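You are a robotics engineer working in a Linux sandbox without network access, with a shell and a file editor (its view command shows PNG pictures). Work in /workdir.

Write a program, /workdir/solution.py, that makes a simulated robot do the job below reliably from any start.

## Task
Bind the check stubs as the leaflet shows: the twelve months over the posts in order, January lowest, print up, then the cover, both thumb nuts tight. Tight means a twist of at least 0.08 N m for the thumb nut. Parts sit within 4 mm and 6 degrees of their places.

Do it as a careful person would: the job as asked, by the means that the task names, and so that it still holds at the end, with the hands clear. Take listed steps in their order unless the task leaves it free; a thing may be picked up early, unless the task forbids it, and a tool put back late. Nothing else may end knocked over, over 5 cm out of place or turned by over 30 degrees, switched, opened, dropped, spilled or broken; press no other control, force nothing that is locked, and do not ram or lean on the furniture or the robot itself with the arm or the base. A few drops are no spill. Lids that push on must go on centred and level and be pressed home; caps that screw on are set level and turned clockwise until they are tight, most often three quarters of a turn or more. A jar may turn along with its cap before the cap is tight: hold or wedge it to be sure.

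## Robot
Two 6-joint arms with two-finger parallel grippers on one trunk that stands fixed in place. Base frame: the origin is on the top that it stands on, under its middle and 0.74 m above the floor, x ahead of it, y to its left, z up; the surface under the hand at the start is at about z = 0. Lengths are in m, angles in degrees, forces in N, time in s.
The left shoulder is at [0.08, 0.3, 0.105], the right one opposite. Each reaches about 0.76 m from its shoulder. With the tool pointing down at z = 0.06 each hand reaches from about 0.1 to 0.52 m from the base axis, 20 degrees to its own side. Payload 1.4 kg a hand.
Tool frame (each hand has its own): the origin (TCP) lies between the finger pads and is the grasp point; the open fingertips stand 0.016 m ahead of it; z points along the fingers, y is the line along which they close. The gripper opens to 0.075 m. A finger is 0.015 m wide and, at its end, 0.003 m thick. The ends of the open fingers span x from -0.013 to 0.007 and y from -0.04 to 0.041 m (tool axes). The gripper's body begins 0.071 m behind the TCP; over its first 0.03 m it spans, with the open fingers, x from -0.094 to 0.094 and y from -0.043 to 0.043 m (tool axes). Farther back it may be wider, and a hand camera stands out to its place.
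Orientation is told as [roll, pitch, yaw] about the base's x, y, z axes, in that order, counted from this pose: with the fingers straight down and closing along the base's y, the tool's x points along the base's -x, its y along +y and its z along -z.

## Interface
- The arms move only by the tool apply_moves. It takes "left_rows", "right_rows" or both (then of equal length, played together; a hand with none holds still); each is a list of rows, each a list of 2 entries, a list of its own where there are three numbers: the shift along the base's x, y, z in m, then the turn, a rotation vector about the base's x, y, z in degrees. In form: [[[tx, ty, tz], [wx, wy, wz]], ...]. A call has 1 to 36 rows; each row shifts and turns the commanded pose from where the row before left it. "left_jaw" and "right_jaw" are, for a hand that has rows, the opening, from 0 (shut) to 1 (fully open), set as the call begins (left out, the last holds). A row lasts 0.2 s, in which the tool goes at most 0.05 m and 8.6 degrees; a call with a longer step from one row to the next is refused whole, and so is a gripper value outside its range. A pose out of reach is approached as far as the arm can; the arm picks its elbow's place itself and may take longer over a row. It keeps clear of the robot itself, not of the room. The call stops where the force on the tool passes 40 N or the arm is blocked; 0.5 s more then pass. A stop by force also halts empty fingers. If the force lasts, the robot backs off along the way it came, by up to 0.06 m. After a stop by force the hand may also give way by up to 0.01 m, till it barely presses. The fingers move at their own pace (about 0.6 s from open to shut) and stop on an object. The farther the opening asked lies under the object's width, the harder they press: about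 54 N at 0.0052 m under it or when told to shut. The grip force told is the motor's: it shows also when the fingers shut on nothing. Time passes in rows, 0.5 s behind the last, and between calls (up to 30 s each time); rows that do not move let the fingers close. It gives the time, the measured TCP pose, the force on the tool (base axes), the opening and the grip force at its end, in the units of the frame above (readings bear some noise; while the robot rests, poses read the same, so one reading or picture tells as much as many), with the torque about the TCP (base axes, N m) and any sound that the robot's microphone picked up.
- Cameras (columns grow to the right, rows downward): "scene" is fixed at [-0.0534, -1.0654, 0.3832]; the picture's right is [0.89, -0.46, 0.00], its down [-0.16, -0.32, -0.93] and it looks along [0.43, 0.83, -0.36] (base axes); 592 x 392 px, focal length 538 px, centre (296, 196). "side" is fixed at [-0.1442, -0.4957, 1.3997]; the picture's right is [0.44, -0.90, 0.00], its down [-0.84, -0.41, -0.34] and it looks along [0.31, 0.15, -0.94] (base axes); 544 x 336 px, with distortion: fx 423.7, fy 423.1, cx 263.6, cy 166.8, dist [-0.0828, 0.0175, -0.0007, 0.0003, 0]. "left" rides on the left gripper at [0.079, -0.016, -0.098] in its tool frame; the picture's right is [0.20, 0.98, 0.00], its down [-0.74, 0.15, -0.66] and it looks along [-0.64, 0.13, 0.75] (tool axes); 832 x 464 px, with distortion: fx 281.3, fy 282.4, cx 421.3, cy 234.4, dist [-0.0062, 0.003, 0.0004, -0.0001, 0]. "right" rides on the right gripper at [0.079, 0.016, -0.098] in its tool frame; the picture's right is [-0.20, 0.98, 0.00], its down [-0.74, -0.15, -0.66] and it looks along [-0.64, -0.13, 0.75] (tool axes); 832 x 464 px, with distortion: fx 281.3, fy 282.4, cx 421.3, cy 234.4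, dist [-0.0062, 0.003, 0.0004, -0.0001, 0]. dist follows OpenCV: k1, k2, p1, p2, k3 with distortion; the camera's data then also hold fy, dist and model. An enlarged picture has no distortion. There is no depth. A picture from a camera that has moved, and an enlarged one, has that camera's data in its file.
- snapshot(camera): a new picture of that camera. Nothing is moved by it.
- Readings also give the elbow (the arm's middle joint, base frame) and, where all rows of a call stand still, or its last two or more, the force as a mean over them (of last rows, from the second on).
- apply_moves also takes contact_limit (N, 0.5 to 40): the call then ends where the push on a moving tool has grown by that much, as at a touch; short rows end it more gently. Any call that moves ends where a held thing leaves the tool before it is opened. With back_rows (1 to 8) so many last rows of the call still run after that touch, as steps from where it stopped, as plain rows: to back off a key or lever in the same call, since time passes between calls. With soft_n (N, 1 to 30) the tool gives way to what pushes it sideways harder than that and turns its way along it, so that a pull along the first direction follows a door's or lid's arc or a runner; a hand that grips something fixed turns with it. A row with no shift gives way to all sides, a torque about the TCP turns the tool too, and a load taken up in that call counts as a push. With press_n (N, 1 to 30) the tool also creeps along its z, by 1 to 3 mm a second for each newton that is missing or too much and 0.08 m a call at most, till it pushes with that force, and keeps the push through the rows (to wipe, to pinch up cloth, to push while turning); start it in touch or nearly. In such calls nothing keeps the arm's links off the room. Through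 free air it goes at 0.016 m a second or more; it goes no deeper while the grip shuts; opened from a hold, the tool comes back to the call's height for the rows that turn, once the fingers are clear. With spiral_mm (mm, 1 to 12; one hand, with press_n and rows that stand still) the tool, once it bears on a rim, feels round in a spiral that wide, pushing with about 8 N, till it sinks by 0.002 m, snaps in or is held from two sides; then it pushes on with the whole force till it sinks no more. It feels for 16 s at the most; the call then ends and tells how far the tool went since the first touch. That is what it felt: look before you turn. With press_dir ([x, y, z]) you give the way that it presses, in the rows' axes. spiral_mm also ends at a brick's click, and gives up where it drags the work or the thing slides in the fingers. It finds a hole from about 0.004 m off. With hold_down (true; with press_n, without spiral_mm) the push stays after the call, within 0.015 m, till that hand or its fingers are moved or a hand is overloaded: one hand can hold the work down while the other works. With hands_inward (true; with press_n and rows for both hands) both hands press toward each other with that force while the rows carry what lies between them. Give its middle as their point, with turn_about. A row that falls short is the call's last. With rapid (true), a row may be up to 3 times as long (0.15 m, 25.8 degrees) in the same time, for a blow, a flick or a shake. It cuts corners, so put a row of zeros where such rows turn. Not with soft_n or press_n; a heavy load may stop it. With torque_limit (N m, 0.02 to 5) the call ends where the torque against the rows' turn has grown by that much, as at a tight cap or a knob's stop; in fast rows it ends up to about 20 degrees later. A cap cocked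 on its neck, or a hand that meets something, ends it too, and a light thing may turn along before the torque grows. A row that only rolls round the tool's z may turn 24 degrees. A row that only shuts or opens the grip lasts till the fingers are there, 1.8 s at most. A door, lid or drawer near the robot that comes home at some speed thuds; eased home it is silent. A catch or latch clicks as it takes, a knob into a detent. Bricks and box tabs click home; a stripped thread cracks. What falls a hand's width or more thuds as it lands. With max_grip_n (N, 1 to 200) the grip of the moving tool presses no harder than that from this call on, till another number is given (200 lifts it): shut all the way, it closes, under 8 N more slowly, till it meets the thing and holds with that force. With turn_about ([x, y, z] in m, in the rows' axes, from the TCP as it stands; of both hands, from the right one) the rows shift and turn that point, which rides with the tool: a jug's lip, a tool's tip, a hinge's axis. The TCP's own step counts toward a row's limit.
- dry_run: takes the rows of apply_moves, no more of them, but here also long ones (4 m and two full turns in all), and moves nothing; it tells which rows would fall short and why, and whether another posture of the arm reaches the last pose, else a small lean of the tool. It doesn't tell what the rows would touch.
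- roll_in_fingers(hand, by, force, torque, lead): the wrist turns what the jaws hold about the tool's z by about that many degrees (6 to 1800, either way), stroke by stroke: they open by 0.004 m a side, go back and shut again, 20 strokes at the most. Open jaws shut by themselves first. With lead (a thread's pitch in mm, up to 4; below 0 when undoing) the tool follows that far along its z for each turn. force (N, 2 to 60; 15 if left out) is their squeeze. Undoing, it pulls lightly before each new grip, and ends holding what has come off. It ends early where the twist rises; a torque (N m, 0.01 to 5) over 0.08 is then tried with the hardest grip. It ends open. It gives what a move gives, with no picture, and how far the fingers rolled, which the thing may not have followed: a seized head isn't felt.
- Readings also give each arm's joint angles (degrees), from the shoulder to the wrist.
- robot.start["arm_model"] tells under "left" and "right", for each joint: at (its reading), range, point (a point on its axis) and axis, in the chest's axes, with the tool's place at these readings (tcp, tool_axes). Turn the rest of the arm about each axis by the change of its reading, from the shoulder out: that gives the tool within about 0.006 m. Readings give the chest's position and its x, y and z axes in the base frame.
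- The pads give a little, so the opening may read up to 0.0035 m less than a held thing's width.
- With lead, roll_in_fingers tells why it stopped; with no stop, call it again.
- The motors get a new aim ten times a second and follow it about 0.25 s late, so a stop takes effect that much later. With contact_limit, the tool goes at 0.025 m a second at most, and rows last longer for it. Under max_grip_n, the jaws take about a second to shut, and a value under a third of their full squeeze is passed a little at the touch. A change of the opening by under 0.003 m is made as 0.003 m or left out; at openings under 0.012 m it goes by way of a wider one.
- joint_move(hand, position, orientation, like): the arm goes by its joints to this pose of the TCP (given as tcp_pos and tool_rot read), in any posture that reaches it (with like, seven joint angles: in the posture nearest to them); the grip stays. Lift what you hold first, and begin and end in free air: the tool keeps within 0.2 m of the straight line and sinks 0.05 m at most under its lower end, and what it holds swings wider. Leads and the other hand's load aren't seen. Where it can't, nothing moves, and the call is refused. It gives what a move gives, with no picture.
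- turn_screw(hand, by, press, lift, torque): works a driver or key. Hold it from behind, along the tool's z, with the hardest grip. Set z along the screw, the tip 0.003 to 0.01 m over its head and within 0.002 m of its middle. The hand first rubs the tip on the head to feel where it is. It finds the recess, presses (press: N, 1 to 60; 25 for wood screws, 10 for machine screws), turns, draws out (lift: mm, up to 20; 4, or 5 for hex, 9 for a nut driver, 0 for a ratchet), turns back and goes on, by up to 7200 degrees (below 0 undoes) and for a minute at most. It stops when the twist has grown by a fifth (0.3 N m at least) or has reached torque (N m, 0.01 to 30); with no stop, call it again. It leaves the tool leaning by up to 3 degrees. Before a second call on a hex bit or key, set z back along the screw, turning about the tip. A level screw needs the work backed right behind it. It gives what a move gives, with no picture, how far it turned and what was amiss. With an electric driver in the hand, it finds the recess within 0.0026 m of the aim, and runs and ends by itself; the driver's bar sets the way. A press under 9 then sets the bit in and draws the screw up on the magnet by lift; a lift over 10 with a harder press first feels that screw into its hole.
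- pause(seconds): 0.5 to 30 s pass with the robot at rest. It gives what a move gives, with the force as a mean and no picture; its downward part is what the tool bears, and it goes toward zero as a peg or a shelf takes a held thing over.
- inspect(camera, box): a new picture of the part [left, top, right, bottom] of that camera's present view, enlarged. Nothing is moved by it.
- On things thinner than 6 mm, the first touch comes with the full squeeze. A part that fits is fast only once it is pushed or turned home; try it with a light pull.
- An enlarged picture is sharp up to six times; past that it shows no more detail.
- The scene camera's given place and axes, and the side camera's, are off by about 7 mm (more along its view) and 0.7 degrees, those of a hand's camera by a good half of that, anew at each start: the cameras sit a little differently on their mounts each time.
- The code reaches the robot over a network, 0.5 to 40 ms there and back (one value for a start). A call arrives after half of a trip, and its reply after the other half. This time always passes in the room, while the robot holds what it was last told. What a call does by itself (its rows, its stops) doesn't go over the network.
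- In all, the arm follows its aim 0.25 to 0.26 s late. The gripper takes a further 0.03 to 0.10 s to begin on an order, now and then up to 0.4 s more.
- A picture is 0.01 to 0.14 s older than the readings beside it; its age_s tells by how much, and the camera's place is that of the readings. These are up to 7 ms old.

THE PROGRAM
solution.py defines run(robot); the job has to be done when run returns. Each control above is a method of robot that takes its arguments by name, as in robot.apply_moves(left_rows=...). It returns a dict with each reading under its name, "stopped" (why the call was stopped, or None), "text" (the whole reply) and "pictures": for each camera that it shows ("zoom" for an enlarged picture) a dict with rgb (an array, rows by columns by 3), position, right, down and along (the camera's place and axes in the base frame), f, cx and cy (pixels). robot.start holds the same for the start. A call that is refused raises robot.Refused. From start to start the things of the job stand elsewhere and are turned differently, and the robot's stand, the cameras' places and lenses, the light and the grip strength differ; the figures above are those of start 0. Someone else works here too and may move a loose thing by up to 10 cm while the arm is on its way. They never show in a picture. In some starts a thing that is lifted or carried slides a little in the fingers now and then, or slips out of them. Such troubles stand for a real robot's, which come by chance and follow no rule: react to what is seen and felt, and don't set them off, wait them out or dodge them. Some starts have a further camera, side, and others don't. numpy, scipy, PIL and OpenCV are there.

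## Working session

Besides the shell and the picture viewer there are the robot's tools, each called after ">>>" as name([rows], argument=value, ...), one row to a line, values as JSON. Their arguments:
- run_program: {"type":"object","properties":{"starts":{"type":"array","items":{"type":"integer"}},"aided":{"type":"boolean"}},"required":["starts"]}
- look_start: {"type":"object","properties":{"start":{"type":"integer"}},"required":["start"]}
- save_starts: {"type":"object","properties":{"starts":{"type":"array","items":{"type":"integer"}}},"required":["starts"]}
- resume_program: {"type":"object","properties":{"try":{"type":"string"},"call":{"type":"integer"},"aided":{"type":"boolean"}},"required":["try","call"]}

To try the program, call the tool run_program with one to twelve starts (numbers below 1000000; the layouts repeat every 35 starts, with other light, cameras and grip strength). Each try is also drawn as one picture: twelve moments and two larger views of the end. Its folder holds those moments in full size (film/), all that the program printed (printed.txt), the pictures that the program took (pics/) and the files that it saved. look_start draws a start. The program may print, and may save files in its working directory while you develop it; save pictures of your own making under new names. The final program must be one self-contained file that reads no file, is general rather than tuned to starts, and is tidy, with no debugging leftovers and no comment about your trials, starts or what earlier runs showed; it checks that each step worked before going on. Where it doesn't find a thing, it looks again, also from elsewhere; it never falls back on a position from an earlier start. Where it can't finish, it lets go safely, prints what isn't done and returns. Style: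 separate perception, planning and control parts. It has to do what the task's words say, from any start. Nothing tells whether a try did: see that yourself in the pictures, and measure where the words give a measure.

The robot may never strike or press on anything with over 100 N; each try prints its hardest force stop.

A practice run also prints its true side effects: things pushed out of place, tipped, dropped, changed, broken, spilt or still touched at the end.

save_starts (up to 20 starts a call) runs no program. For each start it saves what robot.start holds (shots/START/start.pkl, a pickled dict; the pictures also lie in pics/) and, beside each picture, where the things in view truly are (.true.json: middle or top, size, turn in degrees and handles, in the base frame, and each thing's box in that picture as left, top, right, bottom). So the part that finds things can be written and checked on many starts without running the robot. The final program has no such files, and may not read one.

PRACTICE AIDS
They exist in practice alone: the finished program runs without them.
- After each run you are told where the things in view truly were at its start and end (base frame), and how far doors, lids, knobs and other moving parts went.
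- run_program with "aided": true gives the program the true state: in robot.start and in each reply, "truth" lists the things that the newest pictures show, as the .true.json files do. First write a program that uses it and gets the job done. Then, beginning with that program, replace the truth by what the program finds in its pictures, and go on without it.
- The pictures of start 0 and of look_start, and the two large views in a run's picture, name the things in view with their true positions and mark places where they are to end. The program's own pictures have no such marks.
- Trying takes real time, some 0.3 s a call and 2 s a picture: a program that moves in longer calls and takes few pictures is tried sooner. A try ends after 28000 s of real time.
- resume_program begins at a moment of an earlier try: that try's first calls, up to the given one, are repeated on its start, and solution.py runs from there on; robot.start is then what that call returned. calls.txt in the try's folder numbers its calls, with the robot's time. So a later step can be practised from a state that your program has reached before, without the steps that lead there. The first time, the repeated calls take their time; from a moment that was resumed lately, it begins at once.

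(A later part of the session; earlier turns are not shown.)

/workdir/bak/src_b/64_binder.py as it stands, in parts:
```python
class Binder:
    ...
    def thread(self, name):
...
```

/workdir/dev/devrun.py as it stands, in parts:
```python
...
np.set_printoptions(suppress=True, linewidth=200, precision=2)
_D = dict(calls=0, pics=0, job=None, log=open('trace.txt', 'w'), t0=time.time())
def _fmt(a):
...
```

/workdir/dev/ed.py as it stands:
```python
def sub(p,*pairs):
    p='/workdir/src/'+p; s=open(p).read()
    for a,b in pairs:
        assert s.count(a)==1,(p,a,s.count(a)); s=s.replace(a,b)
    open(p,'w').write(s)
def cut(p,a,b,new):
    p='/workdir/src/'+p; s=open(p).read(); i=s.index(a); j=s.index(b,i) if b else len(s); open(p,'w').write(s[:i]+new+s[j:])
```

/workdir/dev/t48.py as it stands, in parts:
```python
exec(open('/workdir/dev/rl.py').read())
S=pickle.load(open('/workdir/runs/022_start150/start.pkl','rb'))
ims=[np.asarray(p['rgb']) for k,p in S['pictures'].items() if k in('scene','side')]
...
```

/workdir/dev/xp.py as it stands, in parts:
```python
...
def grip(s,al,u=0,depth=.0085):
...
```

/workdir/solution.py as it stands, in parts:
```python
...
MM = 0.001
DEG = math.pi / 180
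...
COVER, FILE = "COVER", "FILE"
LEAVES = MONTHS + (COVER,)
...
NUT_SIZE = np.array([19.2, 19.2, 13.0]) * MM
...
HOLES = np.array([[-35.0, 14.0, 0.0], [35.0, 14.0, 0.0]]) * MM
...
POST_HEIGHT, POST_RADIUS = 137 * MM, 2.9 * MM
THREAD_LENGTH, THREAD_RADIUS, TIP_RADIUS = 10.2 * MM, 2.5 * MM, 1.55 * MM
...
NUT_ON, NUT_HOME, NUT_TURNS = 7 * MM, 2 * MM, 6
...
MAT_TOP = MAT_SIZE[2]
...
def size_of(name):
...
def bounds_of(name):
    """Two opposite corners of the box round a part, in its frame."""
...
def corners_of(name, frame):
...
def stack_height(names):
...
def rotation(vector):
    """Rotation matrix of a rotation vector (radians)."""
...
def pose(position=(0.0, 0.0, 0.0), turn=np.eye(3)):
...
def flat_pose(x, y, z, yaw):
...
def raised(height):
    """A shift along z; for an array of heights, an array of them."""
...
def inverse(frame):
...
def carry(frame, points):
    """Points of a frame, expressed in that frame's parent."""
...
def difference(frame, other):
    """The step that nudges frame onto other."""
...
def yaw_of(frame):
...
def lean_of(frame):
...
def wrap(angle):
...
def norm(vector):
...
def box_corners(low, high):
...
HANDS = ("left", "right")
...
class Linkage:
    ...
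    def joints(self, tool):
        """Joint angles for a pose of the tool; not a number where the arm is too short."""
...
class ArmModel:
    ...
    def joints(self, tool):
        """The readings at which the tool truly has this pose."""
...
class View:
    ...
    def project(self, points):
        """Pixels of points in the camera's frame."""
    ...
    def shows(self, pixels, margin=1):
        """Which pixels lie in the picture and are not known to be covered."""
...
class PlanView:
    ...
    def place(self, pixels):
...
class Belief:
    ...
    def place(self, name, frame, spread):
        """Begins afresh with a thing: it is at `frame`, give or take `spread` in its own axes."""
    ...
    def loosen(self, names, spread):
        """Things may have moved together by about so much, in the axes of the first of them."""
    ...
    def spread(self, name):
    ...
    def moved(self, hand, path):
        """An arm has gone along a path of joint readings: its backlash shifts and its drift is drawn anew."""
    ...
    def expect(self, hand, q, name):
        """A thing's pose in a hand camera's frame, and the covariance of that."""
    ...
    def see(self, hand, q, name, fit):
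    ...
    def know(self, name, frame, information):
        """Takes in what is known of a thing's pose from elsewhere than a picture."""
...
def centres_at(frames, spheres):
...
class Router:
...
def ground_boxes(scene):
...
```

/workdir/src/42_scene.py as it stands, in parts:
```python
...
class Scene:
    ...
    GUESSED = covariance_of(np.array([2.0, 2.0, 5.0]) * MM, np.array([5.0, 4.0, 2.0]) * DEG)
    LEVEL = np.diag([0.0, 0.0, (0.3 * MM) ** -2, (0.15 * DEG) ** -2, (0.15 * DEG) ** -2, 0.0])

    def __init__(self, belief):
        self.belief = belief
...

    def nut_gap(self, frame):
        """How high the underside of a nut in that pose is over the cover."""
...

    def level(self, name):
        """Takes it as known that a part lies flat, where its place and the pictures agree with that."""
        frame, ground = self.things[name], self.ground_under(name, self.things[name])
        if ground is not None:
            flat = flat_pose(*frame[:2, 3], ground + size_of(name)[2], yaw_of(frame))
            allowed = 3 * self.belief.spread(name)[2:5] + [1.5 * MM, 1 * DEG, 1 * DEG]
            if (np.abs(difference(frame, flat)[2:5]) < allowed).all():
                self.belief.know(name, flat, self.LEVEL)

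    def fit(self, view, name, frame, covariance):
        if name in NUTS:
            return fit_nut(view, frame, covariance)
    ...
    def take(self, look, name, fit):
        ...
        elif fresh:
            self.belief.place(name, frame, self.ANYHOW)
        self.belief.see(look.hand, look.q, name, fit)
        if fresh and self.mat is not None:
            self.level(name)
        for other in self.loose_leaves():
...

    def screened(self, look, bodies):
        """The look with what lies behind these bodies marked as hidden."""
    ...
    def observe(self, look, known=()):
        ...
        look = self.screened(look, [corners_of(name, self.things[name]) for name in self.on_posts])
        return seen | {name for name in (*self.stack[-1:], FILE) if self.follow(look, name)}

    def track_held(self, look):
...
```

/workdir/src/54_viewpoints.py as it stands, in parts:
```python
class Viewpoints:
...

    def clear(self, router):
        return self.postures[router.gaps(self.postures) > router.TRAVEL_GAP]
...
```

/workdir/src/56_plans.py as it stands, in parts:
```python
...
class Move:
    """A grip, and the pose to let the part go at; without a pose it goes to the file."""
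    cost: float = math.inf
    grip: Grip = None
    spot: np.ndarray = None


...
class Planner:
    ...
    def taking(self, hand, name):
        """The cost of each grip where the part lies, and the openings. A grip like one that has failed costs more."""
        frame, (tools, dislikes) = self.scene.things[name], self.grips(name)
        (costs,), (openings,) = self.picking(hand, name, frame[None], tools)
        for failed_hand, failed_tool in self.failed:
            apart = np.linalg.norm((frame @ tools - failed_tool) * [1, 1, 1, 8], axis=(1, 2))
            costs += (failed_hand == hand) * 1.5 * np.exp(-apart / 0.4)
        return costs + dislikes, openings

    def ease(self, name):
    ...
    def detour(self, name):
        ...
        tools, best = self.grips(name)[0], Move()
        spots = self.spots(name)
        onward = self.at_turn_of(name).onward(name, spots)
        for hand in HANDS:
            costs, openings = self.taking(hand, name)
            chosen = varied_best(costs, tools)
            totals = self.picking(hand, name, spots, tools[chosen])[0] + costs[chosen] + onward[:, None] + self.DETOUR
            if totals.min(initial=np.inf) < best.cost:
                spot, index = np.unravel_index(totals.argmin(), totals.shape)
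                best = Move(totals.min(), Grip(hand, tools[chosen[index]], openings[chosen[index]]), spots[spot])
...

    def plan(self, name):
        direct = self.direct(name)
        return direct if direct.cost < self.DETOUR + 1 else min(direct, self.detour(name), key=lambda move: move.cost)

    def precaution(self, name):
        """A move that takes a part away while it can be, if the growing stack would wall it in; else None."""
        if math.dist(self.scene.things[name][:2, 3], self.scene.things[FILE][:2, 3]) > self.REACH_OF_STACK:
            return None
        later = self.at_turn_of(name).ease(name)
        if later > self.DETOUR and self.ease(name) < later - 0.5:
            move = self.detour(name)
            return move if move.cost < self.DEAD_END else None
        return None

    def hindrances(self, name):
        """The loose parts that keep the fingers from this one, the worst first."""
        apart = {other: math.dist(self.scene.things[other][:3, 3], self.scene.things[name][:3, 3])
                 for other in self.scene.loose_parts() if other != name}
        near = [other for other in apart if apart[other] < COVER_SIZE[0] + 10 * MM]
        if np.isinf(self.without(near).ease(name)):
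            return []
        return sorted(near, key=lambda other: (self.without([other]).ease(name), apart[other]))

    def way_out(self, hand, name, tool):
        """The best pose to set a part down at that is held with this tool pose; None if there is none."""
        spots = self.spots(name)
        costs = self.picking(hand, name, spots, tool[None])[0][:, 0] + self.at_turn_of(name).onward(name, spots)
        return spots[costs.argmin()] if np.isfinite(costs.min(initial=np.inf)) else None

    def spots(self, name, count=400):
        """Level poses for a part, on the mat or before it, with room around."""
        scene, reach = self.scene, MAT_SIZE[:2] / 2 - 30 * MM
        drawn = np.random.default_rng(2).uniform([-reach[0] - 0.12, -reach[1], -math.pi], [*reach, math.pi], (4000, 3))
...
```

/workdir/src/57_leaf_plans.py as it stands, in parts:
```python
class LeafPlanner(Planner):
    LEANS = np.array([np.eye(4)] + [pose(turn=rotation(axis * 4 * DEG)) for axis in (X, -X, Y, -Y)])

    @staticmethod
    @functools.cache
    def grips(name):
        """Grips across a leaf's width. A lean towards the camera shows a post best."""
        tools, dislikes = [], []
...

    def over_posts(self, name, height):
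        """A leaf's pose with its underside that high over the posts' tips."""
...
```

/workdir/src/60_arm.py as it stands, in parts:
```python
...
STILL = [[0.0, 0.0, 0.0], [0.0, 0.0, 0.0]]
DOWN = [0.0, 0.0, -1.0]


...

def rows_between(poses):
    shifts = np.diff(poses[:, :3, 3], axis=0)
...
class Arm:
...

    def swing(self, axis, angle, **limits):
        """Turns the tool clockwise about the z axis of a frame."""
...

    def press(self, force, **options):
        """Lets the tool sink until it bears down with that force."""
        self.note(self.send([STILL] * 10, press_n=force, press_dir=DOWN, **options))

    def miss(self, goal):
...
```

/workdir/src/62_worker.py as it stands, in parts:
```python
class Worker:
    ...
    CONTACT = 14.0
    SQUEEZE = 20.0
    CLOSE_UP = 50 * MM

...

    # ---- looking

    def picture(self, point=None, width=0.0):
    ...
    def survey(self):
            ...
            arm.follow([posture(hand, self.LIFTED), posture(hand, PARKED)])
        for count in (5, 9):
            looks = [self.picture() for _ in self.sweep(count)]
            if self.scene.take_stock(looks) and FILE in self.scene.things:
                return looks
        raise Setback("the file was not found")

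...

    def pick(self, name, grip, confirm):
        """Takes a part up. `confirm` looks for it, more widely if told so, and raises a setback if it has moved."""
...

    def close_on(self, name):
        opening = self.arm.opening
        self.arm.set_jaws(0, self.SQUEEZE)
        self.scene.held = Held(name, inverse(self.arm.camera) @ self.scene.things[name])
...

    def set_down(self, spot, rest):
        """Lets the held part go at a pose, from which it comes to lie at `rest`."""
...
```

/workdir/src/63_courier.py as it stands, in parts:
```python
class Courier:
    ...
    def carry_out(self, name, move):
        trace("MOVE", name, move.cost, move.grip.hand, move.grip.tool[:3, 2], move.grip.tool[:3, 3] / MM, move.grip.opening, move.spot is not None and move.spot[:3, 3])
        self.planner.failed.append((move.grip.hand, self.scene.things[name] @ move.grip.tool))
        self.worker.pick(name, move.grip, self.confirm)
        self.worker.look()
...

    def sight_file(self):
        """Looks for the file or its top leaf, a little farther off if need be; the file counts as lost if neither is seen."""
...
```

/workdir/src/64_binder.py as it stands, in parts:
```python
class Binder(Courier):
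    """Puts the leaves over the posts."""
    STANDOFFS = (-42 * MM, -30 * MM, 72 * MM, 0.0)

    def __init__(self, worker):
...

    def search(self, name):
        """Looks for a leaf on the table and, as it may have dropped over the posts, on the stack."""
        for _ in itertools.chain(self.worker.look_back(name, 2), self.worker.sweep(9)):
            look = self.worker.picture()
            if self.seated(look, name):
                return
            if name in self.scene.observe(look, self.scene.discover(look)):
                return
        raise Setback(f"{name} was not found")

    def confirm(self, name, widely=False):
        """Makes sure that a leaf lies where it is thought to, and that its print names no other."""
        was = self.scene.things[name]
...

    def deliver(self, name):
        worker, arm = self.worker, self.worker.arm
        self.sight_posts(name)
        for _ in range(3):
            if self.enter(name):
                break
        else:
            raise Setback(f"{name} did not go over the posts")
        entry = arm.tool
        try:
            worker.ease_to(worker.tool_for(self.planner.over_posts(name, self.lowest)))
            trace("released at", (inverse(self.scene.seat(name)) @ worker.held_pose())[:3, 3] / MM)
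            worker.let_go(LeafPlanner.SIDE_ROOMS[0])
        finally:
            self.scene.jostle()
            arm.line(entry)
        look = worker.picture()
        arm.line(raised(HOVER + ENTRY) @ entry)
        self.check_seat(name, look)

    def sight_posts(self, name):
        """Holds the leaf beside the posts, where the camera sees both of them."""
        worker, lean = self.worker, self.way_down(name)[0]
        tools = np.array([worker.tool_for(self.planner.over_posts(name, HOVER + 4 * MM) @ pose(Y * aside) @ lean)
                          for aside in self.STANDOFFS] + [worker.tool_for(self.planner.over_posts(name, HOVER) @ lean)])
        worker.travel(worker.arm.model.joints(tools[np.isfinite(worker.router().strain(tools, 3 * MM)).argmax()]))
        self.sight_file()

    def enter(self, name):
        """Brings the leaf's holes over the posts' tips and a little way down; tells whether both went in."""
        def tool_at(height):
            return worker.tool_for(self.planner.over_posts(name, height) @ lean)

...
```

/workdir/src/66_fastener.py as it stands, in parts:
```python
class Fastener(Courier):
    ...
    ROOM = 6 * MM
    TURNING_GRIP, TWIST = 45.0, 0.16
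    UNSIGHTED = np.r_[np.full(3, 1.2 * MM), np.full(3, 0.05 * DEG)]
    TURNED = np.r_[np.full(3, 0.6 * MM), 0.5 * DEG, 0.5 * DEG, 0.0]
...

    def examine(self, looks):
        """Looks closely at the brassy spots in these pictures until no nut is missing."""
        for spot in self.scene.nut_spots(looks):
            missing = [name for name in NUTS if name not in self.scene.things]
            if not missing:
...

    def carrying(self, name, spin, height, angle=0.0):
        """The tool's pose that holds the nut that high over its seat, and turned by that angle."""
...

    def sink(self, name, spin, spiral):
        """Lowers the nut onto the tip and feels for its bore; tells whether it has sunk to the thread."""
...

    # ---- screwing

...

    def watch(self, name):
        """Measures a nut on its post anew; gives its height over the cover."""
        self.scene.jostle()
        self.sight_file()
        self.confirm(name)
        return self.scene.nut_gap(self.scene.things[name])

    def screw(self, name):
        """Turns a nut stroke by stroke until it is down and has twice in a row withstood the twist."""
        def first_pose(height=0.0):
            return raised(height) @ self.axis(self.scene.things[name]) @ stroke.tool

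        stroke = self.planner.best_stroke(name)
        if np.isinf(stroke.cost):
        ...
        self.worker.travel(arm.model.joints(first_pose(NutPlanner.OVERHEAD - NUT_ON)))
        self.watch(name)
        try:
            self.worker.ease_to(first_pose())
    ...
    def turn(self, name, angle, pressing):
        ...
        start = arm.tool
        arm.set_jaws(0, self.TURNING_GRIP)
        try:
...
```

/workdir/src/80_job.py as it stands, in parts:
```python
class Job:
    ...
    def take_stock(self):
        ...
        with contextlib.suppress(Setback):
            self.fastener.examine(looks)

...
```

View /workdir/dev/m.png

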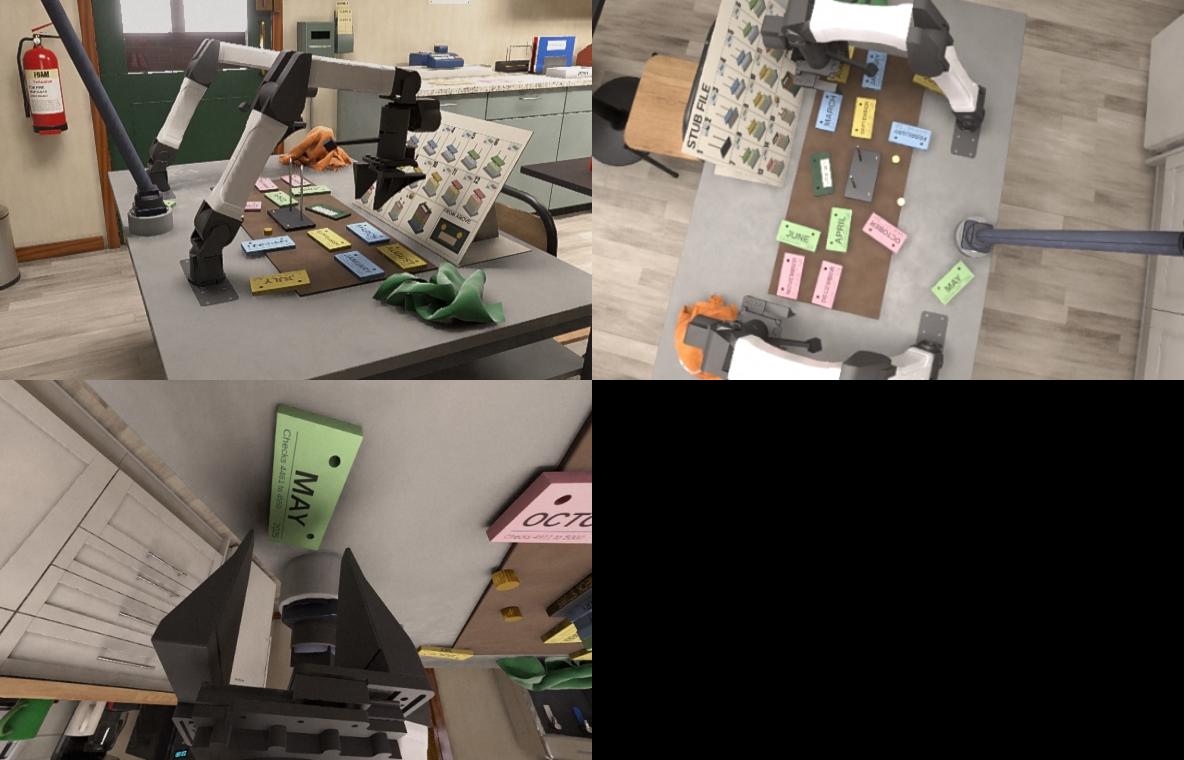

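```bash
cd /workdir && sed -n 60,120p src/35_nuts.py; cat src/10_geometry.py | grep -E "^def |^[A-Z]" ; cat src/35_file.py src/38_fingers.py | head -70
```

```text
    """The fit of a round part, turned about its axis as `like` is, and telling nothing of that turn."""
    spin = flat_pose(0, 0, 0, yaw_of(inverse(fit.frame) @ like))
    information = fit.information - np.outer(fit.information[5], fit.information[5]) / (fit.information[5, 5] + 1e-9)
    back = adjoint(inverse(spin))
    return Fit(fit.frame @ spin, back.T @ information @ back, fit.support, fit.count)


def fit_nut(view, frame, covariance):
    """Fits a nut in an enlarged picture, about where it is expected."""
    spread = np.sqrt(np.diag(covariance))
    rough = fit_barrel(view, frame, covariance_of(spread[:3] + 0.2 * MM, spread[3:] * [1, 1, 0] + 0.5 * DEG))
    return without_spin(fit_knurl(view, rough.frame), frame)


def shows_bore(view, frame):
    """Whether the end of a nut that faces the camera has the hole in it."""
    end = frame @ raised(nut_ends(frame)[1])
    rings = np.array([circle_edge(np.zeros(3), share * BORE_RADIUS, 0, 32).points for share in (0.75, 1.25)])
    inside, outside = np.log(view.sample(view.project(carry(end, rings))).mean(2) + 8)
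    return np.abs(inside - outside).mean() > 0.12


def find_nut(view, camera, middle):
    """Looks in an enlarged picture for a nut that lies anyhow about that point; gives its fit or None."""
    axes = [rotation(Z * about * DEG) @ rotation(Y * tip * DEG) @ Z
            for tip, abouts in ((0, [0]), (27, range(0, 360, 45)), (60, range(0, 360, 45)), (90, range(0, 180, 20)))
            for about in abouts]
    spread = covariance_of(3 * MM, np.array([8, 8, 0.1]) * DEG)
    rough = [fit_barrel(view, inverse(camera) @ pose(middle, facing(axis)) @ inverse(NUT_MIDDLE), spread) for axis in axes]
    rough.sort(key=lambda fit: -fit.count * (fit.support - 0.5))
    fit = max((fit_knurl(view, fit.frame) for fit in rough[:3]), key=lambda fit: fit.count * (fit.support - 0.5))
    eye = carry(inverse(fit.frame @ NUT_MIDDLE), np.zeros(3))
    trace("find nut", fit.support, fit.count, eye[2] / norm(eye), shows_bore(view, fit.frame))
    if fit.support < 0.8 or fit.count < 75 or abs(eye[2]) < 0.3 * norm(eye):
        return None
    if shows_bore(view, fit.frame) == (eye[2] > 0):
        fit = fit_knurl(view, fit.frame @ NUT_TURNED_OVER)
    return without_spin(fit, fit.frame)


def nut_middle(frame):
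    return (frame @ NUT_MIDDLE)[:3, 3]


def nut_height(frame):
    """How tall a nut is in that pose."""
    return NUT_SIZE[2] * abs(frame[2, 2]) + NUT_SIZE[0] * norm(frame[:2, 2])


def fallen_flat(frame):
    """The pose that a nut on its rim falls into: on an end, or on its side."""
    axis = frame[:3, 2]
    on_end = abs(axis[2]) * NUT_SIZE[0] > norm(axis[:2]) * NUT_SIZE[2]
    flat = axis * ([0, 0, 1] if on_end else [1, 1, 0])
    rest = pose(nut_middle(frame), frame[:3, :3] @ facing(frame[:3, :3].T @ flat)) @ inverse(NUT_MIDDLE)
    return raised((nut_height(rest) - nut_height(frame)) / 2) @ rest
X, Y, Z = np.eye(3)
def skew(v):
def rotation(vector):
def rotation_vector(matrix):
def pose(position=(0.0, 0.0, 0.0), turn=np.eye(3)):
def flat_pose(x, y, z, yaw):
def raised(height):
def facing(direction):
def inverse(frame):
def carry(frame, points):
def nudge(frame, step):
def difference(frame, other):
def adjoint(frame):
def yaw_of(frame):
def lean_of(frame):
def wrap(angle):
def norm(vector):
def box_corners(low, high):
def between(start, end, shift=8 * MM, turn=3 * DEG):
def cylinder_sides(frame, top, bottom, radius, spacing=2 * MM):
    """The two edges that an upright cylinder shows to the camera."""
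    eye = inverse(frame)[:3, 3] - top
    aside = np.cross(Z, eye) / max(norm(eye[:2]), 1e-9)
    return joined([straight_edge(top + side * radius * aside, bottom + side * radius * aside, side * aside, 0, spacing)
                   for side in (-1, 1)])


def in_sight(outline, frame, low, high):
    """The part of an outline that the box between two corners does not cover."""
    eye = inverse(frame)[:3, 3]
    shares = (np.array([low, high])[:, None] - eye) / (outline.points - eye + 1e-12)
    return outline[shares.min(0).max(1) > np.minimum(shares.max(0).min(1), 1)]


def tip_outline(view, frame):
    """The thread at the end of a post and, where it is large enough in the picture, its flat tip."""
    eye = inverse(frame)[:3, 3]
    pixel = norm(eye) / view.focal[0]
    sides = cylinder_sides(frame, -Z * 2 * MM, -Z * 7.5 * MM, THREAD_RADIUS, min(2.5 * pixel, 1 * MM))
    return joined([sides, circle_edge(np.zeros(3), TIP_RADIUS)]) if eye[2] > 0 and TIP_RADIUS > 2.8 * pixel else sides


def file_outline(view, filled, frame):
    """The base and the posts, as far as a stack of the height `filled` leaves them to be seen."""
    edges = [slab_edges(view, frame, rectangle_edge(BASE_SIZE, corner=5 * MM), BASE_SIZE[2])]
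    for post in HOLES:
        tip, neck = post + Z * POST_HEIGHT, post + Z * (POST_HEIGHT - THREAD_LENGTH - 1 * MM)
        edges.append(tip_outline(view, frame @ pose(tip)).shifted(tip))
        if filled + 6 * MM < neck[2]:
            edges.append(cylinder_sides(frame, neck, post + Z * (filled + 3 * MM), POST_RADIUS, 3 * MM))
    if not filled:
        return joined(edges + [rectangle_edge(DASH_SIZE, dash, -1, 0.6 * MM) for dash in DASHES])
    reach = COVER_SIZE / 2 + 1 * MM
    return in_sight(joined(edges), frame, (-reach[0], -reach[1], 0.0), (reach[0], reach[1], filled + 1 * MM))
# A finger's corners: along the tool's x, outward from its gripping face, along the tool's z.
FINGER_TIP = np.array([[5.0, 0.0, 16.0], [-5.2, 0.0, 16.0], [5.6, 2.8, 17.1]]) * MM
FINGER_FRONT = np.array([[5.6, 2.8, 17.1], [5.8, 7.7, -11.4], [6.0, 20.3, -42.0]]) * MM
FINGER_BACK = np.array([[-5.2, 0.0, 16.0], [-17.7, 0.0, 2.4], [-51.7, 2.3, -35.0]]) * MM
FINGER_ROOT = np.array([[6.0, 27.0, -61.0], [6.0, 0.0, -61.0], [-60.0, 0.0, -46.0], [-7.0, 32.0, -46.0]]) * MM
FULL_OPENING = 75 * MM


def finger_points(corners, side, opening):
    return (corners + Y * opening / 2) * [1, side, 1]


def camera_mount(hand):
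    """Where a hand's camera is meant to be, in the tool's frame."""
    side = 1 if hand == "right" else -1
    axes = np.array([[-0.2031 * side, -0.7384, -0.6430], [0.9792, -0.1533 * side, -0.1332 * side], [0, -0.6567, 0.7542]])
    return pose((0.0784, 0.0163 * side, -0.098), Rotation.from_matrix(axes).as_matrix())


def finger_outline(opening):
    edges = []
    for side in (-1, 1):
        for corners, outward in ((FINGER_FRONT, Y * side), (FINGER_BACK, -X), (FINGER_TIP[:2], Z), (FINGER_TIP[::2], Z)):
            points = finger_points(corners, side, opening)
            for start, end in zip(points, points[1:]):
                edges.append(straight_edge(0.85 * start + 0.15 * end, 0.15 * start + 0.85 * end, outward, 1))
    return joined(edges)


def hide_gripper(view, tool, opening):
    """Marks the pixels that the gripper covers; `tool` is its pose in the camera's frame."""
    view.hide(carry(tool, box_corners((-60 * MM, -55 * MM, -85 * MM), (6 * MM, 55 * MM, -59 * MM))))
    for side in (-1, 1):
        knuckle = np.array([FINGER_FRONT[1], FINGER_FRONT[1] * [1, 0, 1], FINGER_BACK[1]])
        for piece in (np.vstack([FINGER_TIP, knuckle]), np.vstack([knuckle, FINGER_ROOT])):
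```

```bash
cd /workdir && cp -r src bak/src_d && cat > dev/e1.py <<'E'
exec(open('/workdir/dev/ed.py').read())
# ---- arm
sub('60_arm.py',
('''    def swing(self, axis''','''    def rise(self, height):
        """Lifts the tool to a height. That may take several goes, as pressing leaves the arm's aim far below it."""
        goal = raised(height - self.tool[2, 3]) @ self.tool
        for _ in range(4):
            if self.tool[2, 3] < height - 2 * MM:
                self.line(goal)

    def swing(self, axis'''),
('''    def press(self, force, **options):
        """Lets the tool sink until it bears down with that force."""
        self.note(self.send([STILL] * 10, press_n=force, press_dir=DOWN, **options))
''','''    def press(self, force):
        """Lets the tool sink until it bears down with that force."""
        self.note(self.send([STILL] * 10, **pressing(force)))
'''),
('''DOWN = [0.0, 0.0, -1.0]
''',''),
('''def rows_between(poses):''','''def pressing(force):
    """The options that keep a tool bearing down through a move."""
    return {"press_n": force, "press_dir": [0.0, 0.0, -1.0]} if force else {}


def rows_between(poses):'''))

# ---- scene
sub('42_scene.py',
('''    LEVEL = np.diag([0.0, 0.0, (0.3 * MM) ** -2, (0.15 * DEG) ** -2, (0.15 * DEG) ** -2, 0.0])
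''','''    LEVEL = np.diag([0.0, 0.0, (0.3 * MM) ** -2, (0.15 * DEG) ** -2, (0.15 * DEG) ** -2, 0.0])
    ABOVE_GROUND = np.diag([0.0, 0.0, (1.5 * MM) ** -2, 0.0, 0.0, 0.0])
'''),
('''    def nut_gap(self, frame):''','''    def post_through(self, frame):
        """If a nut in that pose sits on a post, the name of the nut that belongs there."""
        for name in NUTS if COVER in self.stack and lean_of(frame) < 15 * DEG else ():
            local = carry(inverse(self.tip_of_post(name)), nut_middle(frame))
            if norm(local[:2]) < 7 * MM and abs(local[2]) < NUT_SIZE[2]:
                return name
        return None

    def nut_gap(self, frame):'''))
cut('42_scene.py','    def level(self, name):','    def fit(self','''    def level(self, name):
        """Takes it as known that a part lies flat, where the pictures agree with that, and that no leaf is sunk in the table."""
        frame, ground = self.things[name], self.ground_under(name, self.things[name])
        flat = flat_pose(*frame[:2, 3], (MAT_TOP / 2 if ground is None else ground) + size_of(name)[2], yaw_of(frame))
        allowed = 3 * self.belief.spread(name)[2:5] + [1.5 * MM, 1 * DEG, 1 * DEG]
        if ground is not None and (np.abs(difference(frame, flat)[2:5]) < allowed).all():
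            self.belief.know(name, flat, self.LEVEL)
        elif name in LEAVES and frame[2, 3] < flat[2, 3]:
            self.belief.know(name, flat, self.ABOVE_GROUND)

''')
cut('42_scene.py','        self.belief.place(name, frame, self.ANYHOW)\n        self.belief.see(look.hand, look.q, name, fit)\n        self.level(name)\n        return True','    def screened','''        mounted = self.post_through(frame)
        if mounted:
            self.put_on_post(mounted, self.seat(mounted) @ raised(np.clip(self.nut_gap(frame), NUT_HOME, NUT_ON)))
        else:
            self.belief.place(name, frame, self.ANYHOW)
            self.belief.see(look.hand, look.q, name, fit)
            self.level(name)
        return True

    def sighting(self, look, name):
        """The fit of a thing about where it is expected, and how surprising that is: endlessly, if the fit is poor."""
        frame, covariance = self.belief.expect(look.hand, look.q, name)
        fit = self.fit(look.view, name, frame, 4 * covariance)
        support, count = (0.8, 50) if name in (*self.loose_leaves(), *NUTS) else (0.65, 20)
        good = fit.support > support and fit.count > count
        return fit, self.belief.surprise(look.hand, look.q, name, fit) if good else math.inf

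    def follow(self, look, name):
        """Looks for a thing where it is expected; tells whether it is there."""
        fit, surprise = self.sighting(look, name)
        if name not in self.loose_leaves(): trace("follow", name, surprise < 30, fit.support, fit.count, difference(self.belief.expect(look.hand, look.q, name)[0], fit.frame) / MMDEG, surprise)
        if surprise < 30:
            self.belief.see(look.hand, look.q, name, fit)
        return surprise < 30

''')
sub('42_scene.py',
('''        return seen | {name for name in (*self.stack[-1:], FILE) if self.follow(look, name)}
''','''        likeliest_first = sorted((FILE, *self.stack[-1:]), key=lambda name: self.sighting(look, name)[1])
        return seen | {name for name in likeliest_first if self.follow(look, name)}
'''))

# ---- viewpoints
sub('54_viewpoints.py',
('''    def clear(self, router):''','''    def count_shown(self, tools, points, held):
        """For each tool pose, how many of the points the camera shows past the fingers and the part that they hold."""
        low, high = bounds_of(held.name)
        lens = self.lens.without([carry(held.frame, box_corners(low - 3 * MM, high + 3 * MM))])
        return np.array([lens.shows(lens.project(carry(inverse(tool @ self.model.mount), points)), 10).sum() for tool in tools])

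    def clear(self, router):'''))

# ---- plans
sub('56_plans.py',
('''    """A grip, and the pose to let the part go at; without a pose it goes to the file."""
    cost: float = math.inf
    grip: Grip = None
    spot: np.ndarray = None
''','''    """A grip, and the pose to let the part go at; without a pose it goes to the file. A slid part is not lifted."""
    cost: float = math.inf
    grip: Grip = None
    spot: np.ndarray = None
    slid: bool = False
'''),
('''        for failed_hand, failed_tool in self.failed:
            apart = np.linalg.norm((frame @ tools - failed_tool) * [1, 1, 1, 8], axis=(1, 2))
            costs += (failed_hand == hand) * 1.5 * np.exp(-apart / 0.4)
        return costs + dislikes, openings
''','''        return costs + dislikes + self.distrust(hand, frame @ tools), openings

    def distrust(self, hand, tools):
        """What tool poses cost for being like those of grips that have failed."""
        return sum(1.5 * np.exp(-np.linalg.norm((tools - tool) * [1, 1, 1, 8], axis=(1, 2)) / 0.4)
                   for failed_hand, tool in self.failed if failed_hand == hand)
'''),
('''        """The cost of each grip where the part lies, and the openings. A grip like one that has failed costs more."""''',
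 '''        """The cost of each grip where the part lies, and the openings."""'''),
('''        spots = self.spots(name)
        costs = self.picking(hand, name, spots, tool[None])[0][:, 0] + self.at_turn_of(name).onward(name, spots)
        return spots[costs.argmin()] if np.isfinite(costs.min(initial=np.inf)) else None
''','''        spots = self.spots(name)
        onward = self.at_turn_of(name).onward(name, spots)
        for drop in (0.0, 5 * MM, 12 * MM):
            costs = self.picking(hand, name, raised(drop) @ spots, tool[None])[0][:, 0] + onward
            if np.isfinite(costs.min(initial=np.inf)):
                return spots[costs.argmin()], drop
        return None, None
'''),
('''        """The best pose to set a part down at that is held with this tool pose; None if there is none."""''',
 '''        """The best pose to set a part down at that is held with this tool pose, and from how high it has to drop."""'''))
sub('57_leaf_plans.py',
('''for axis in (X, -X, Y, -Y)])
''','''for axis in (X, -X, Y, -Y)])
    TOUCHES = np.array([grip_pose(leaning_tool(about * DEG, lean * DEG), 0.0, along * MM)
                        for about in range(0, 360, 15) for lean in (-20, 0) for along in (-20, 0, 20)])
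    SLIDES = np.array([pose(rotation(Z * about * DEG) @ X * length * MM) for about in range(0, 360, 15) for length in (40, 70, 100)])
    SLIDING = 4.0
'''),
('''    def over_posts(self''','''    def plan(self, name):
        move = super().plan(name)
        return move if move.cost < self.SLIDING + 0.5 else min(move, self.slide(name), key=lambda move: move.cost)

    def slide(self, name):
        """The best way to slide a leaf, under the shut fingertips, to a place where it is easier to take."""
        frame, best = self.scene.things[name], Move()
        spots = self.slide_spots(name)
        onward = self.onward(name, spots) + self.SLIDING
        for hand in HANDS:
            router, tools = router_for(self.scene, hand, 0.0, [name]), frame @ self.TOUCHES
            costs = router.strain(tools) + router.strain(raised(APPROACH) @ tools, 3 * MM) / 2 + self.distrust(hand, tools)
            costs += np.linalg.norm(self.TOUCHES[:, :2, 3], axis=1) / (30 * MM)
            chosen = varied_best(costs, self.TOUCHES)
            totals = sum(router.strain((frame + share * (spots - frame))[:, None] @ self.TOUCHES[chosen], 3 * MM) / 2
                         for share in (0.5, 1.0)) + costs[chosen] + onward[:, None]
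            if totals.min(initial=np.inf) < best.cost:
                spot, index = np.unravel_index(totals.argmin(), totals.shape)
                best = Move(totals.min(), Grip(hand, self.TOUCHES[chosen[index]], 0.0), spots[spot], slid=True)
        return best

    def slide_spots(self, name):
        """Poses that a leaf can be slid to without meeting anything; the mat's edge is in its way from the table."""
        frame, scene = self.scene.things[name], self.scene
        boxes = thing_boxes(scene, [name]) + robot_boxes(scene.belief.models, None)
        boxes += ground_boxes(scene)[1:] if scene.ground_under(name, frame) == 0 else []
        spots = self.SLIDES @ frame
        gaps = [clearance(boxes, centres_at(frame + share * (spots - frame), LEAF_SPHERES), LEAF_SPHERES[:, 3])
                for share in np.linspace(0, 1, 6)]
        return spots[np.min(gaps[1:], 0) > np.minimum(gaps[0], 6 * MM)]

    def over_posts(self'''))

# ---- worker
sub('62_worker.py',
('''    SQUEEZE = 20.0
''','''    LEAF_SQUEEZE, NUT_SQUEEZE = 20.0, 45.0
    SLIDING_PRESS = 4.0
'''),
('self.arm.set_jaws(0, self.SQUEEZE)','self.arm.set_jaws(0, self.NUT_SQUEEZE if name in NUTS else self.LEAF_SQUEEZE)'),
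('''        for count in (5, 9):
            looks = [self.picture() for _ in self.sweep(count)]
            if self.scene.take_stock(looks) and FILE in self.scene.things:
                return looks
''','''        for count in (5, 7, 9):
            with contextlib.suppress(Setback):
                looks = [self.picture() for _ in self.sweep(count)]
                if self.scene.take_stock(looks) and FILE in self.scene.things:
                    return looks
'''))
cut('62_worker.py','    def pick(self','    def close_on','''    def tool_over(self, name, grip, height):
        return raised(height) @ self.scene.things[name] @ grip.tool

    def approach(self, name, grip):
        self.use(grip.hand).set_jaws(grip.opening)
        self.travel(self.arm.model.joints(self.tool_over(name, grip, APPROACH)))

    def pick(self, name, grip, confirm):
        """Takes up a part that has been approached. `confirm` looks at it and raises a setback if it has moved."""
        arm, above = self.arm, functools.partial(self.tool_over, name, grip)
        start = arm.tool
        try:
            self.lower_to(above(size_of(name)[2] + 4 * MM))
            confirm(name)
            arm.settle(above(size_of(name)[2] + 3 * MM), 1.2 * MM, 2)
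            self.lower_to(above(0))
            if not arm.settle(above(0), 1.0 * MM, 4) and not arm.settle(above(0), 3 * MM, 2):
                raise Setback(f"the fingers did not get down beside {name}")
            self.close_on(name)
        finally:
            arm.line(raised(start[2, 3] - arm.tool[2, 3]) @ arm.tool)
        self.check_hold()

    def slide(self, name, grip, spot):
        """Bears on a leaf that has been approached with the fingertips, and slides it to a spot."""
        arm, shift = self.arm, pose(spot[:3, 3] - self.scene.things[name][:3, 3])
        start = arm.tool
        try:
            self.lower_to(self.tool_over(name, grip, 4 * MM))
            arm.press(self.SLIDING_PRESS)
            touch = arm.tool
            arm.line(shift @ touch, 0.2, **pressing(self.SLIDING_PRESS))
            self.belief.place(name, arm.tool @ inverse(touch) @ self.scene.things[name], Scene.SET_DOWN)
        finally:
            arm.rise(start[2, 3])
        self.look(discover=True)

''')
cut('62_worker.py','    def set_down(self',None,'''    def set_down(self, tool, rest):
        """Lets the held part go with the tool at a pose, or higher if the part has slid; it is to lie at `rest`."""
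        self.travel(self.arm.model.joints(raised(APPROACH) @ tool))
        self.look(strict=False)
        name, frame = self.scene.held.name, tool @ self.arm.model.mount @ self.scene.held.frame
        self.ease_to(raised(max(lowest_of(name, rest) - lowest_of(name, frame), 0) + 0.5 * MM) @ tool)
        frame = self.let_go(4 * MM)[1]
        shift = (frame - rest) @ np.r_[0, 0, -size_of(name)[2] / 2, 1]
        self.belief.place(name, pose(shift[:3] * [1, 1, 0]) @ rest, Scene.SET_DOWN)
        self.arm.line(raised(APPROACH) @ self.arm.tool)
''')
sub('62_worker.py',
('''    # ---- looking
''','''    def lower_to(self, tool):
        if not self.ease_to(tool):
            raise Setback("the hand was stopped on its way down")

    # ---- looking
'''))
sub('35_nuts.py',
('''def fallen_flat(frame):''','''def lowest_of(name, frame):
    """The height of a part's lowest point in that pose."""
    return nut_middle(frame)[2] - nut_height(frame) / 2 if name in NUTS else corners_of(name, frame)[:, 2].min()


def fallen_flat(frame):'''))

# ---- courier
cut('63_courier.py','        self.worker.pick(name','    def sight_file','''        self.worker.approach(name, move.grip)
        self.confirm(name, widely=True)
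        if move.slid:
            return self.worker.slide(name, move.grip, move.spot)
        self.worker.pick(name, move.grip, self.confirm)
        self.worker.look()
        if move.spot is None:
            self.deliver(name)
        else:
            self.worker.set_down(move.spot @ move.grip.tool, self.planner.rest(name, move.spot))
        self.planner.failed.pop()

    def put_aside(self, name):
        """Sets the held part down on a free spot."""
        self.worker.look(strict=False)
        spot, drop = self.planner.way_out(self.worker.arm.hand, name, self.worker.tool_for(np.eye(4)))
        if spot is None:
            raise Setback(f"no place found to set {name} down")
        self.worker.set_down(self.worker.tool_for(raised(drop) @ spot), self.planner.rest(name, spot))

''')
sub('63_courier.py',('move.spot is not None and move.spot[:3, 3])','move.spot is not None and move.spot[:3, 3], "SLID" * move.slid)'))

# ---- binder
sub('64_binder.py',
('''    STANDOFFS = (-42 * MM, -30 * MM, 72 * MM, 0.0)
''','''    STANDOFFS = np.array(list(itertools.product((0, -40, 40), (0, -30, -45, -60, 72), (4, 25)))) * MM
'''))
cut('64_binder.py','    def sight_posts','    def enter','''    def sight_posts(self, name):
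        """Holds the leaf near the posts, where the camera sees most of them."""
        worker, scene, lean = self.worker, self.scene, self.way_down(name)[0]
        tools = np.array([worker.tool_for(self.planner.over_posts(name, HOVER) @ pose(aside) @ lean) for aside in self.STANDOFFS])
        heights = np.linspace(POST_HEIGHT, max(stack_height(scene.stack), POST_HEIGHT / 2), 3)
        posts = carry(scene.things[FILE], np.array([post + Z * height for post in HOLES for height in heights]))
        costs = worker.router().strain(tools, 3 * MM) + np.linalg.norm(self.STANDOFFS * [1, 1, 2], axis=1) / (40 * MM)
        costs = np.minimum(costs, 99) - worker.viewpoints[worker.arm.hand].count_shown(tools, posts, scene.held) * (costs < 99)
        worker.travel(worker.arm.model.joints(tools[costs.argmin()]))
        self.sight_file()

''')

# ---- fastener
sub('66_fastener.py',
('''    TURNING_GRIP, TWIST = 45.0, 0.16
''','''    TWIST = 0.16
'''),
('arm.set_jaws(0, self.TURNING_GRIP)','arm.set_jaws(0, Worker.NUT_SQUEEZE)'),
('''    def examine(self, looks):
        """Looks closely at the brassy spots in these pictures until no nut is missing."""
        for spot in self.scene.nut_spots(looks):
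''','''    def examine(self, spots):
        """Looks closely at these spots until no nut is missing."""
        for spot in spots:
'''))
cut('66_fastener.py','    def search(self','    def confirm','''    def search(self, name):
        """Looks for a nut: on its post if it was there last, then round where it was, then all over the table."""
        if name in self.scene.last_seen and self.scene.post_through(self.scene.last_seen[name]):
            self.examine([nut_middle(self.scene.seat(name) @ raised(NUT_ON))])
        for postures in (self.worker.look_back(name, 3), self.worker.sweep(7)):
            if name not in self.scene.things:
                looks = [self.worker.look(discover=True)[0] for _ in postures]
                self.examine(self.scene.nut_spots(looks) if looks else [])
        if name not in self.scene.things:
            raise Setback(f"{name} was not found")

''')
cut('66_fastener.py','    def deliver(self','    def carrying','''    def deliver(self, name):
        worker, arm = self.worker, self.worker.arm
        for _ in range(3):
            stroke = self.stroke_as_held(name)
            spin, angle = stroke.tool @ inverse(worker.tool_for(np.eye(4))), min(stroke.angle, 90 * DEG)
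            self.sight_tip(name, spin, angle)
            overhead = arm.tool[2, 3]
            try:
                if self.sink(name, spin):
                    arm.swing(self.axis(worker.held_pose()), angle)
                    self.scene.put_on_post(*worker.let_go(self.ROOM))
                    return
            finally:
                self.scene.jostle(2)
                arm.rise(overhead)
        raise Setback(f"{name} did not go onto its post")

''')
cut('66_fastener.py','    def sink(self','    # ---- screwing','''    def offset(self, name):
        """How far the middle of the held nut's underside is from where it is to end."""
        return carry(self.worker.held_pose(), -Z * NUT_SIZE[2]) - carry(self.scene.seat(name), -Z * NUT_SIZE[2])

    def centre(self, name, spin, aside):
        """Brings the nut just over the tip of its post, or that far aside."""
        height = THREAD_LENGTH + 2 * MM
        for _ in range(8):
            if norm((self.offset(name) - aside - Z * height) * [1, 1, 0.35]) > 0.55 * MM:
                self.worker.arm.line(pose(aside) @ self.carrying(name, spin, height))

    def sink(self, name, spin):
        """Lowers the nut onto the tip, aiming off for where it went before; tells whether it has sunk to the thread."""
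        worker, arm, aside = self.worker, self.worker.arm, np.zeros(3)
        arm.line(self.carrying(name, spin, THREAD_LENGTH + 4 * MM))
        for _ in range(3):
            arm.rise(self.carrying(name, spin, THREAD_LENGTH + 4 * MM)[2, 3])
            worker.look()
            self.centre(name, spin, aside)
            trace("centred", self.offset(name) / MM, aside / MM)
            arm.press(5)
            worker.check_hold()
            self.scene.jostle()
            worker.look()
            off = self.offset(name)
            trace("pressed", off / MM, lean_of(worker.held_pose()) / DEG)
            if norm(off[:2]) > 4 * MM or lean_of(worker.held_pose()) > 8 * DEG:
                return False
            if off[2] < (NUT_ON + THREAD_LENGTH) / 2:
                return True
            aside -= off * [0.5, 0.5, 0]
        return False

''')
cut('66_fastener.py','    def watch(self','    def screw','''    def watch(self, name):
        """Measures a nut on its post anew, and then the cover; gives the gap between the two."""
        for times in (1, 4):
            self.scene.jostle(times)
            self.scene.belief.loosen([name], times * self.TURNED)
            if self.scene.follow(self.worker.close_up(self.scene.things[name]), name):
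                self.sight_file()
                return self.scene.nut_gap(self.scene.things[name])
        self.sight_file()
        self.scene.lose(name)
        raise Setback(f"{name} is not seen on its post")

''')
cut('66_fastener.py','        self.watch(name)\n        try:',None,'''        overhead, gap = arm.tool[2, 3], self.watch(name)
        try:
            self.worker.lower_to(first_pose())
            withstood, unwatched = 0, 0.0
            for count in range(math.ceil((NUT_TURNS + 2) * 2 * math.pi / stroke.angle)):
                arm.settle(first_pose(), 1.2 * MM, 3)
                starting = not unwatched and gap > NUT_ON - 0.7 * MM
                angle, stiff = self.turn(name, stroke.angle, 2.0 * starting)
                withstood, unwatched = stiff * (withstood + 1), unwatched + angle
                if withstood > 1 or unwatched > 1.9 * math.pi:
                    gap, unwatched = self.watch(name), 0.0
                    trace("screwing", count, angle / DEG, withstood, gap / MM, yaw_of(self.scene.things[COVER]) / DEG)
                    if withstood > 1 and gap < (NUT_ON + NUT_HOME) / 2:
                        return self.scene.tight.append(name)
                if withstood > 3:
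                    raise Setback(f"{name} is stuck on its thread")
            raise Setback(f"{name} has not come tight")
        finally:
            arm.rise(overhead)

    def turn(self, name, angle, press):
        """One stroke, and back with open fingers; gives the angle turned and whether the twist ended it."""
        arm, axis = self.worker.arm, self.axis(self.scene.things[name])
        start = arm.tool
        arm.set_jaws(0, Worker.NUT_SQUEEZE)
        try:
            if abs(arm.opening - NUT_SIZE[0] + 1 * MM) > 3 * MM:
                raise Setback(f"the fingers have missed {name}")
            arm.swing(axis, angle, torque_limit=self.TWIST, **pressing(press))
            stiff = "torque" in (arm.reply["stopped"] or "")
        finally:
            arm.set_jaws(NUT_SIZE[0] + 2 * self.ROOM)
        arm.rise(start[2, 3])
        turned = angle / 2 - wrap(yaw_of(arm.tool @ inverse(start)) + angle / 2)
        arm.swing(axis, -turned)
        return turned, stiff
''')
sub('80_job.py',('self.fastener.examine(looks)','self.fastener.examine(self.scene.nut_spots(looks))'))
E
python3 dev/e1.py && cat build.py && python3 build.py dev 022_start150 148 && python3 -m pyflakes solution.py 2>&1 | head
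```

```text
"""build.py [final | dev [RUN CALL] [experiment.py]]"""
import glob, re, sys
parts = [open(f).read().strip('\n') for f in sorted(glob.glob('/workdir/src/*.py'))]
text = '\n\n\n'.join(parts) + '\n'
args = sys.argv[1:]
if args[0] == 'final':
    text = ''.join(line for line in text.splitlines(True) if not re.match(r'\s*(if .*: )?trace\(', line))
    assert 'trace(' not in text
else:
    extra = [a for a in args[1:] if a.endswith('.py')]; rest = [a for a in args[1:] if not a.endswith('.py')]
    text += '\nRESUME = %r\n' % ((rest[0], int(rest[1])) if rest else None,) + open('/workdir/dev/devrun.py').read() + ''.join(open(e).read() for e in extra)
compile(text, 'solution.py', 'exec')
open('/workdir/solution.py', 'w').write(text)
print(len(text.splitlines()), 'lines')
2885 lines
python3.13: No module named pyflakes
```

```bash
cd /workdir && grep -h "contact_limit" runs/022_start*/trace.txt | wc -l; grep "contact_limit" runs/022_start*/trace.txt | grep STOP | sed 's/runs\/022_start//; s/trace.txt//; s/  */ /g' | cut -c1-200; cat > dev/x9.py <<'E'

def EXPERIMENT(job):
    try: job.see_through('MAY')
    except Setback as e: print('GAVE UP', e)
E
python3 build.py dev 022_start150 148 dev/x9.py
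```

```text
817
155/:#1277 r apply 10 {'contact_limit': 14.0} d [ -6.3 -71.7 -138.5] t 2042 [320.9 153.3 171.2] F [0.2, -0.7, 0.9] T [0.07, 0.22, 0.02] w 18.6 18.8 STOP stopped in row 7 (right hand): the force on the
167/:#535 l apply 9 {'contact_limit': 14.0} d [ 3.9 7.4 -19.4] t 669 [310.7 234.4 49.8] F [1.3, -2.3, 0.7] T [0.0, 0.06, 0.06] w 18.2 15.6 STOP stopped in row 3 (left hand): the force on the tool pass
2889 lines
```

>>> resume_program(try="022_start150", call=148, aided=true)

```text
start 150: the program ran to its end; ended at 277 s after 35 calls; force stops 0; side effects: none; picture: runs/023_start150/film.png
truly, at the start (base frame, m): stub file middle [0.31, -0.096, 0.081], turned -90.0 degrees; january stub pad middle [0.338, -0.379, 0.011], turned -88.0 degrees; february stub pad middle [0.209, -0.221, 0.011], turned -2.0 degrees; march stub pad middle [0.434, -0.244, 0.011], turned -90.0 degrees; april stub pad middle [0.342, 0.051, 0.011], turned -86.0 degrees; may stub pad middle [0.032, 0.119, 0.005], turned -126.0 degrees; june stub pad middle [0.441, 0.087, 0.011], turned 175.0 degrees; july stub pad middle [0.174, -0.385, 0.01], turned 168.0 degrees; august stub pad middle [0.433, -0.38, 0.011], turned -90.0 degrees; september stub pad middle [0.339, -0.243, 0.011], turned -86.0 degrees; october stub pad middle [0.225, 0.035, 0.011], turned -22.0 degrees; november stub pad middle [0.438, 0.186, 0.011], turned -88.0 degrees; december stub pad middle [0.343, 0.187, 0.011], turned -93.0 degrees; stub file cover middle [0.417, -0.078, 0.01], turned -70.0 degrees; thumb nut middle [0.199, -0.049, 0.013], turned 159.0 degrees; thumb nut middle [0.234, -0.152, 0.013], turned 151.0 degrees
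truly, at the end (base frame, m): stub file middle [0.31, -0.096, 0.081], turned -90.0 degrees; january stub pad middle [0.31, -0.097, 0.023], turned -90.0 degrees; february stub pad middle [0.311, -0.096, 0.033], turned -90.0 degrees; march stub pad middle [0.31, -0.095, 0.043], turned -91.0 degrees; april stub pad middle [0.31, -0.095, 0.053], turned -90.0 degrees; may stub pad middle [0.311, -0.096, 0.063], turned -90.0 degrees; june stub pad middle [0.441, 0.087, 0.011], turned 175.0 degrees; july stub pad middle [0.174, -0.385, 0.009], turned 168.0 degrees; august stub pad middle [0.433, -0.38, 0.011], turned -90.0 degrees; september stub pad middle [0.339, -0.243, 0.011], turned -86.0 degrees; october stub pad middle [0.225, 0.035, 0.011], turned -22.0 degrees; november stub pad middle [0.438, 0.186, 0.011], turned -88.0 degrees; december stub pad middle [0.343, 0.187, 0.011], turned -93.0 degrees; stub file cover middle [0.417, -0.078, 0.01], turned -70.0 degrees; thumb nut middle [0.199, -0.049, 0.013], turned 159.0 degrees; thumb nut middle [0.234, -0.152, 0.013], turned 151.0 degrees
calls 183 real 287 s stack 5
```

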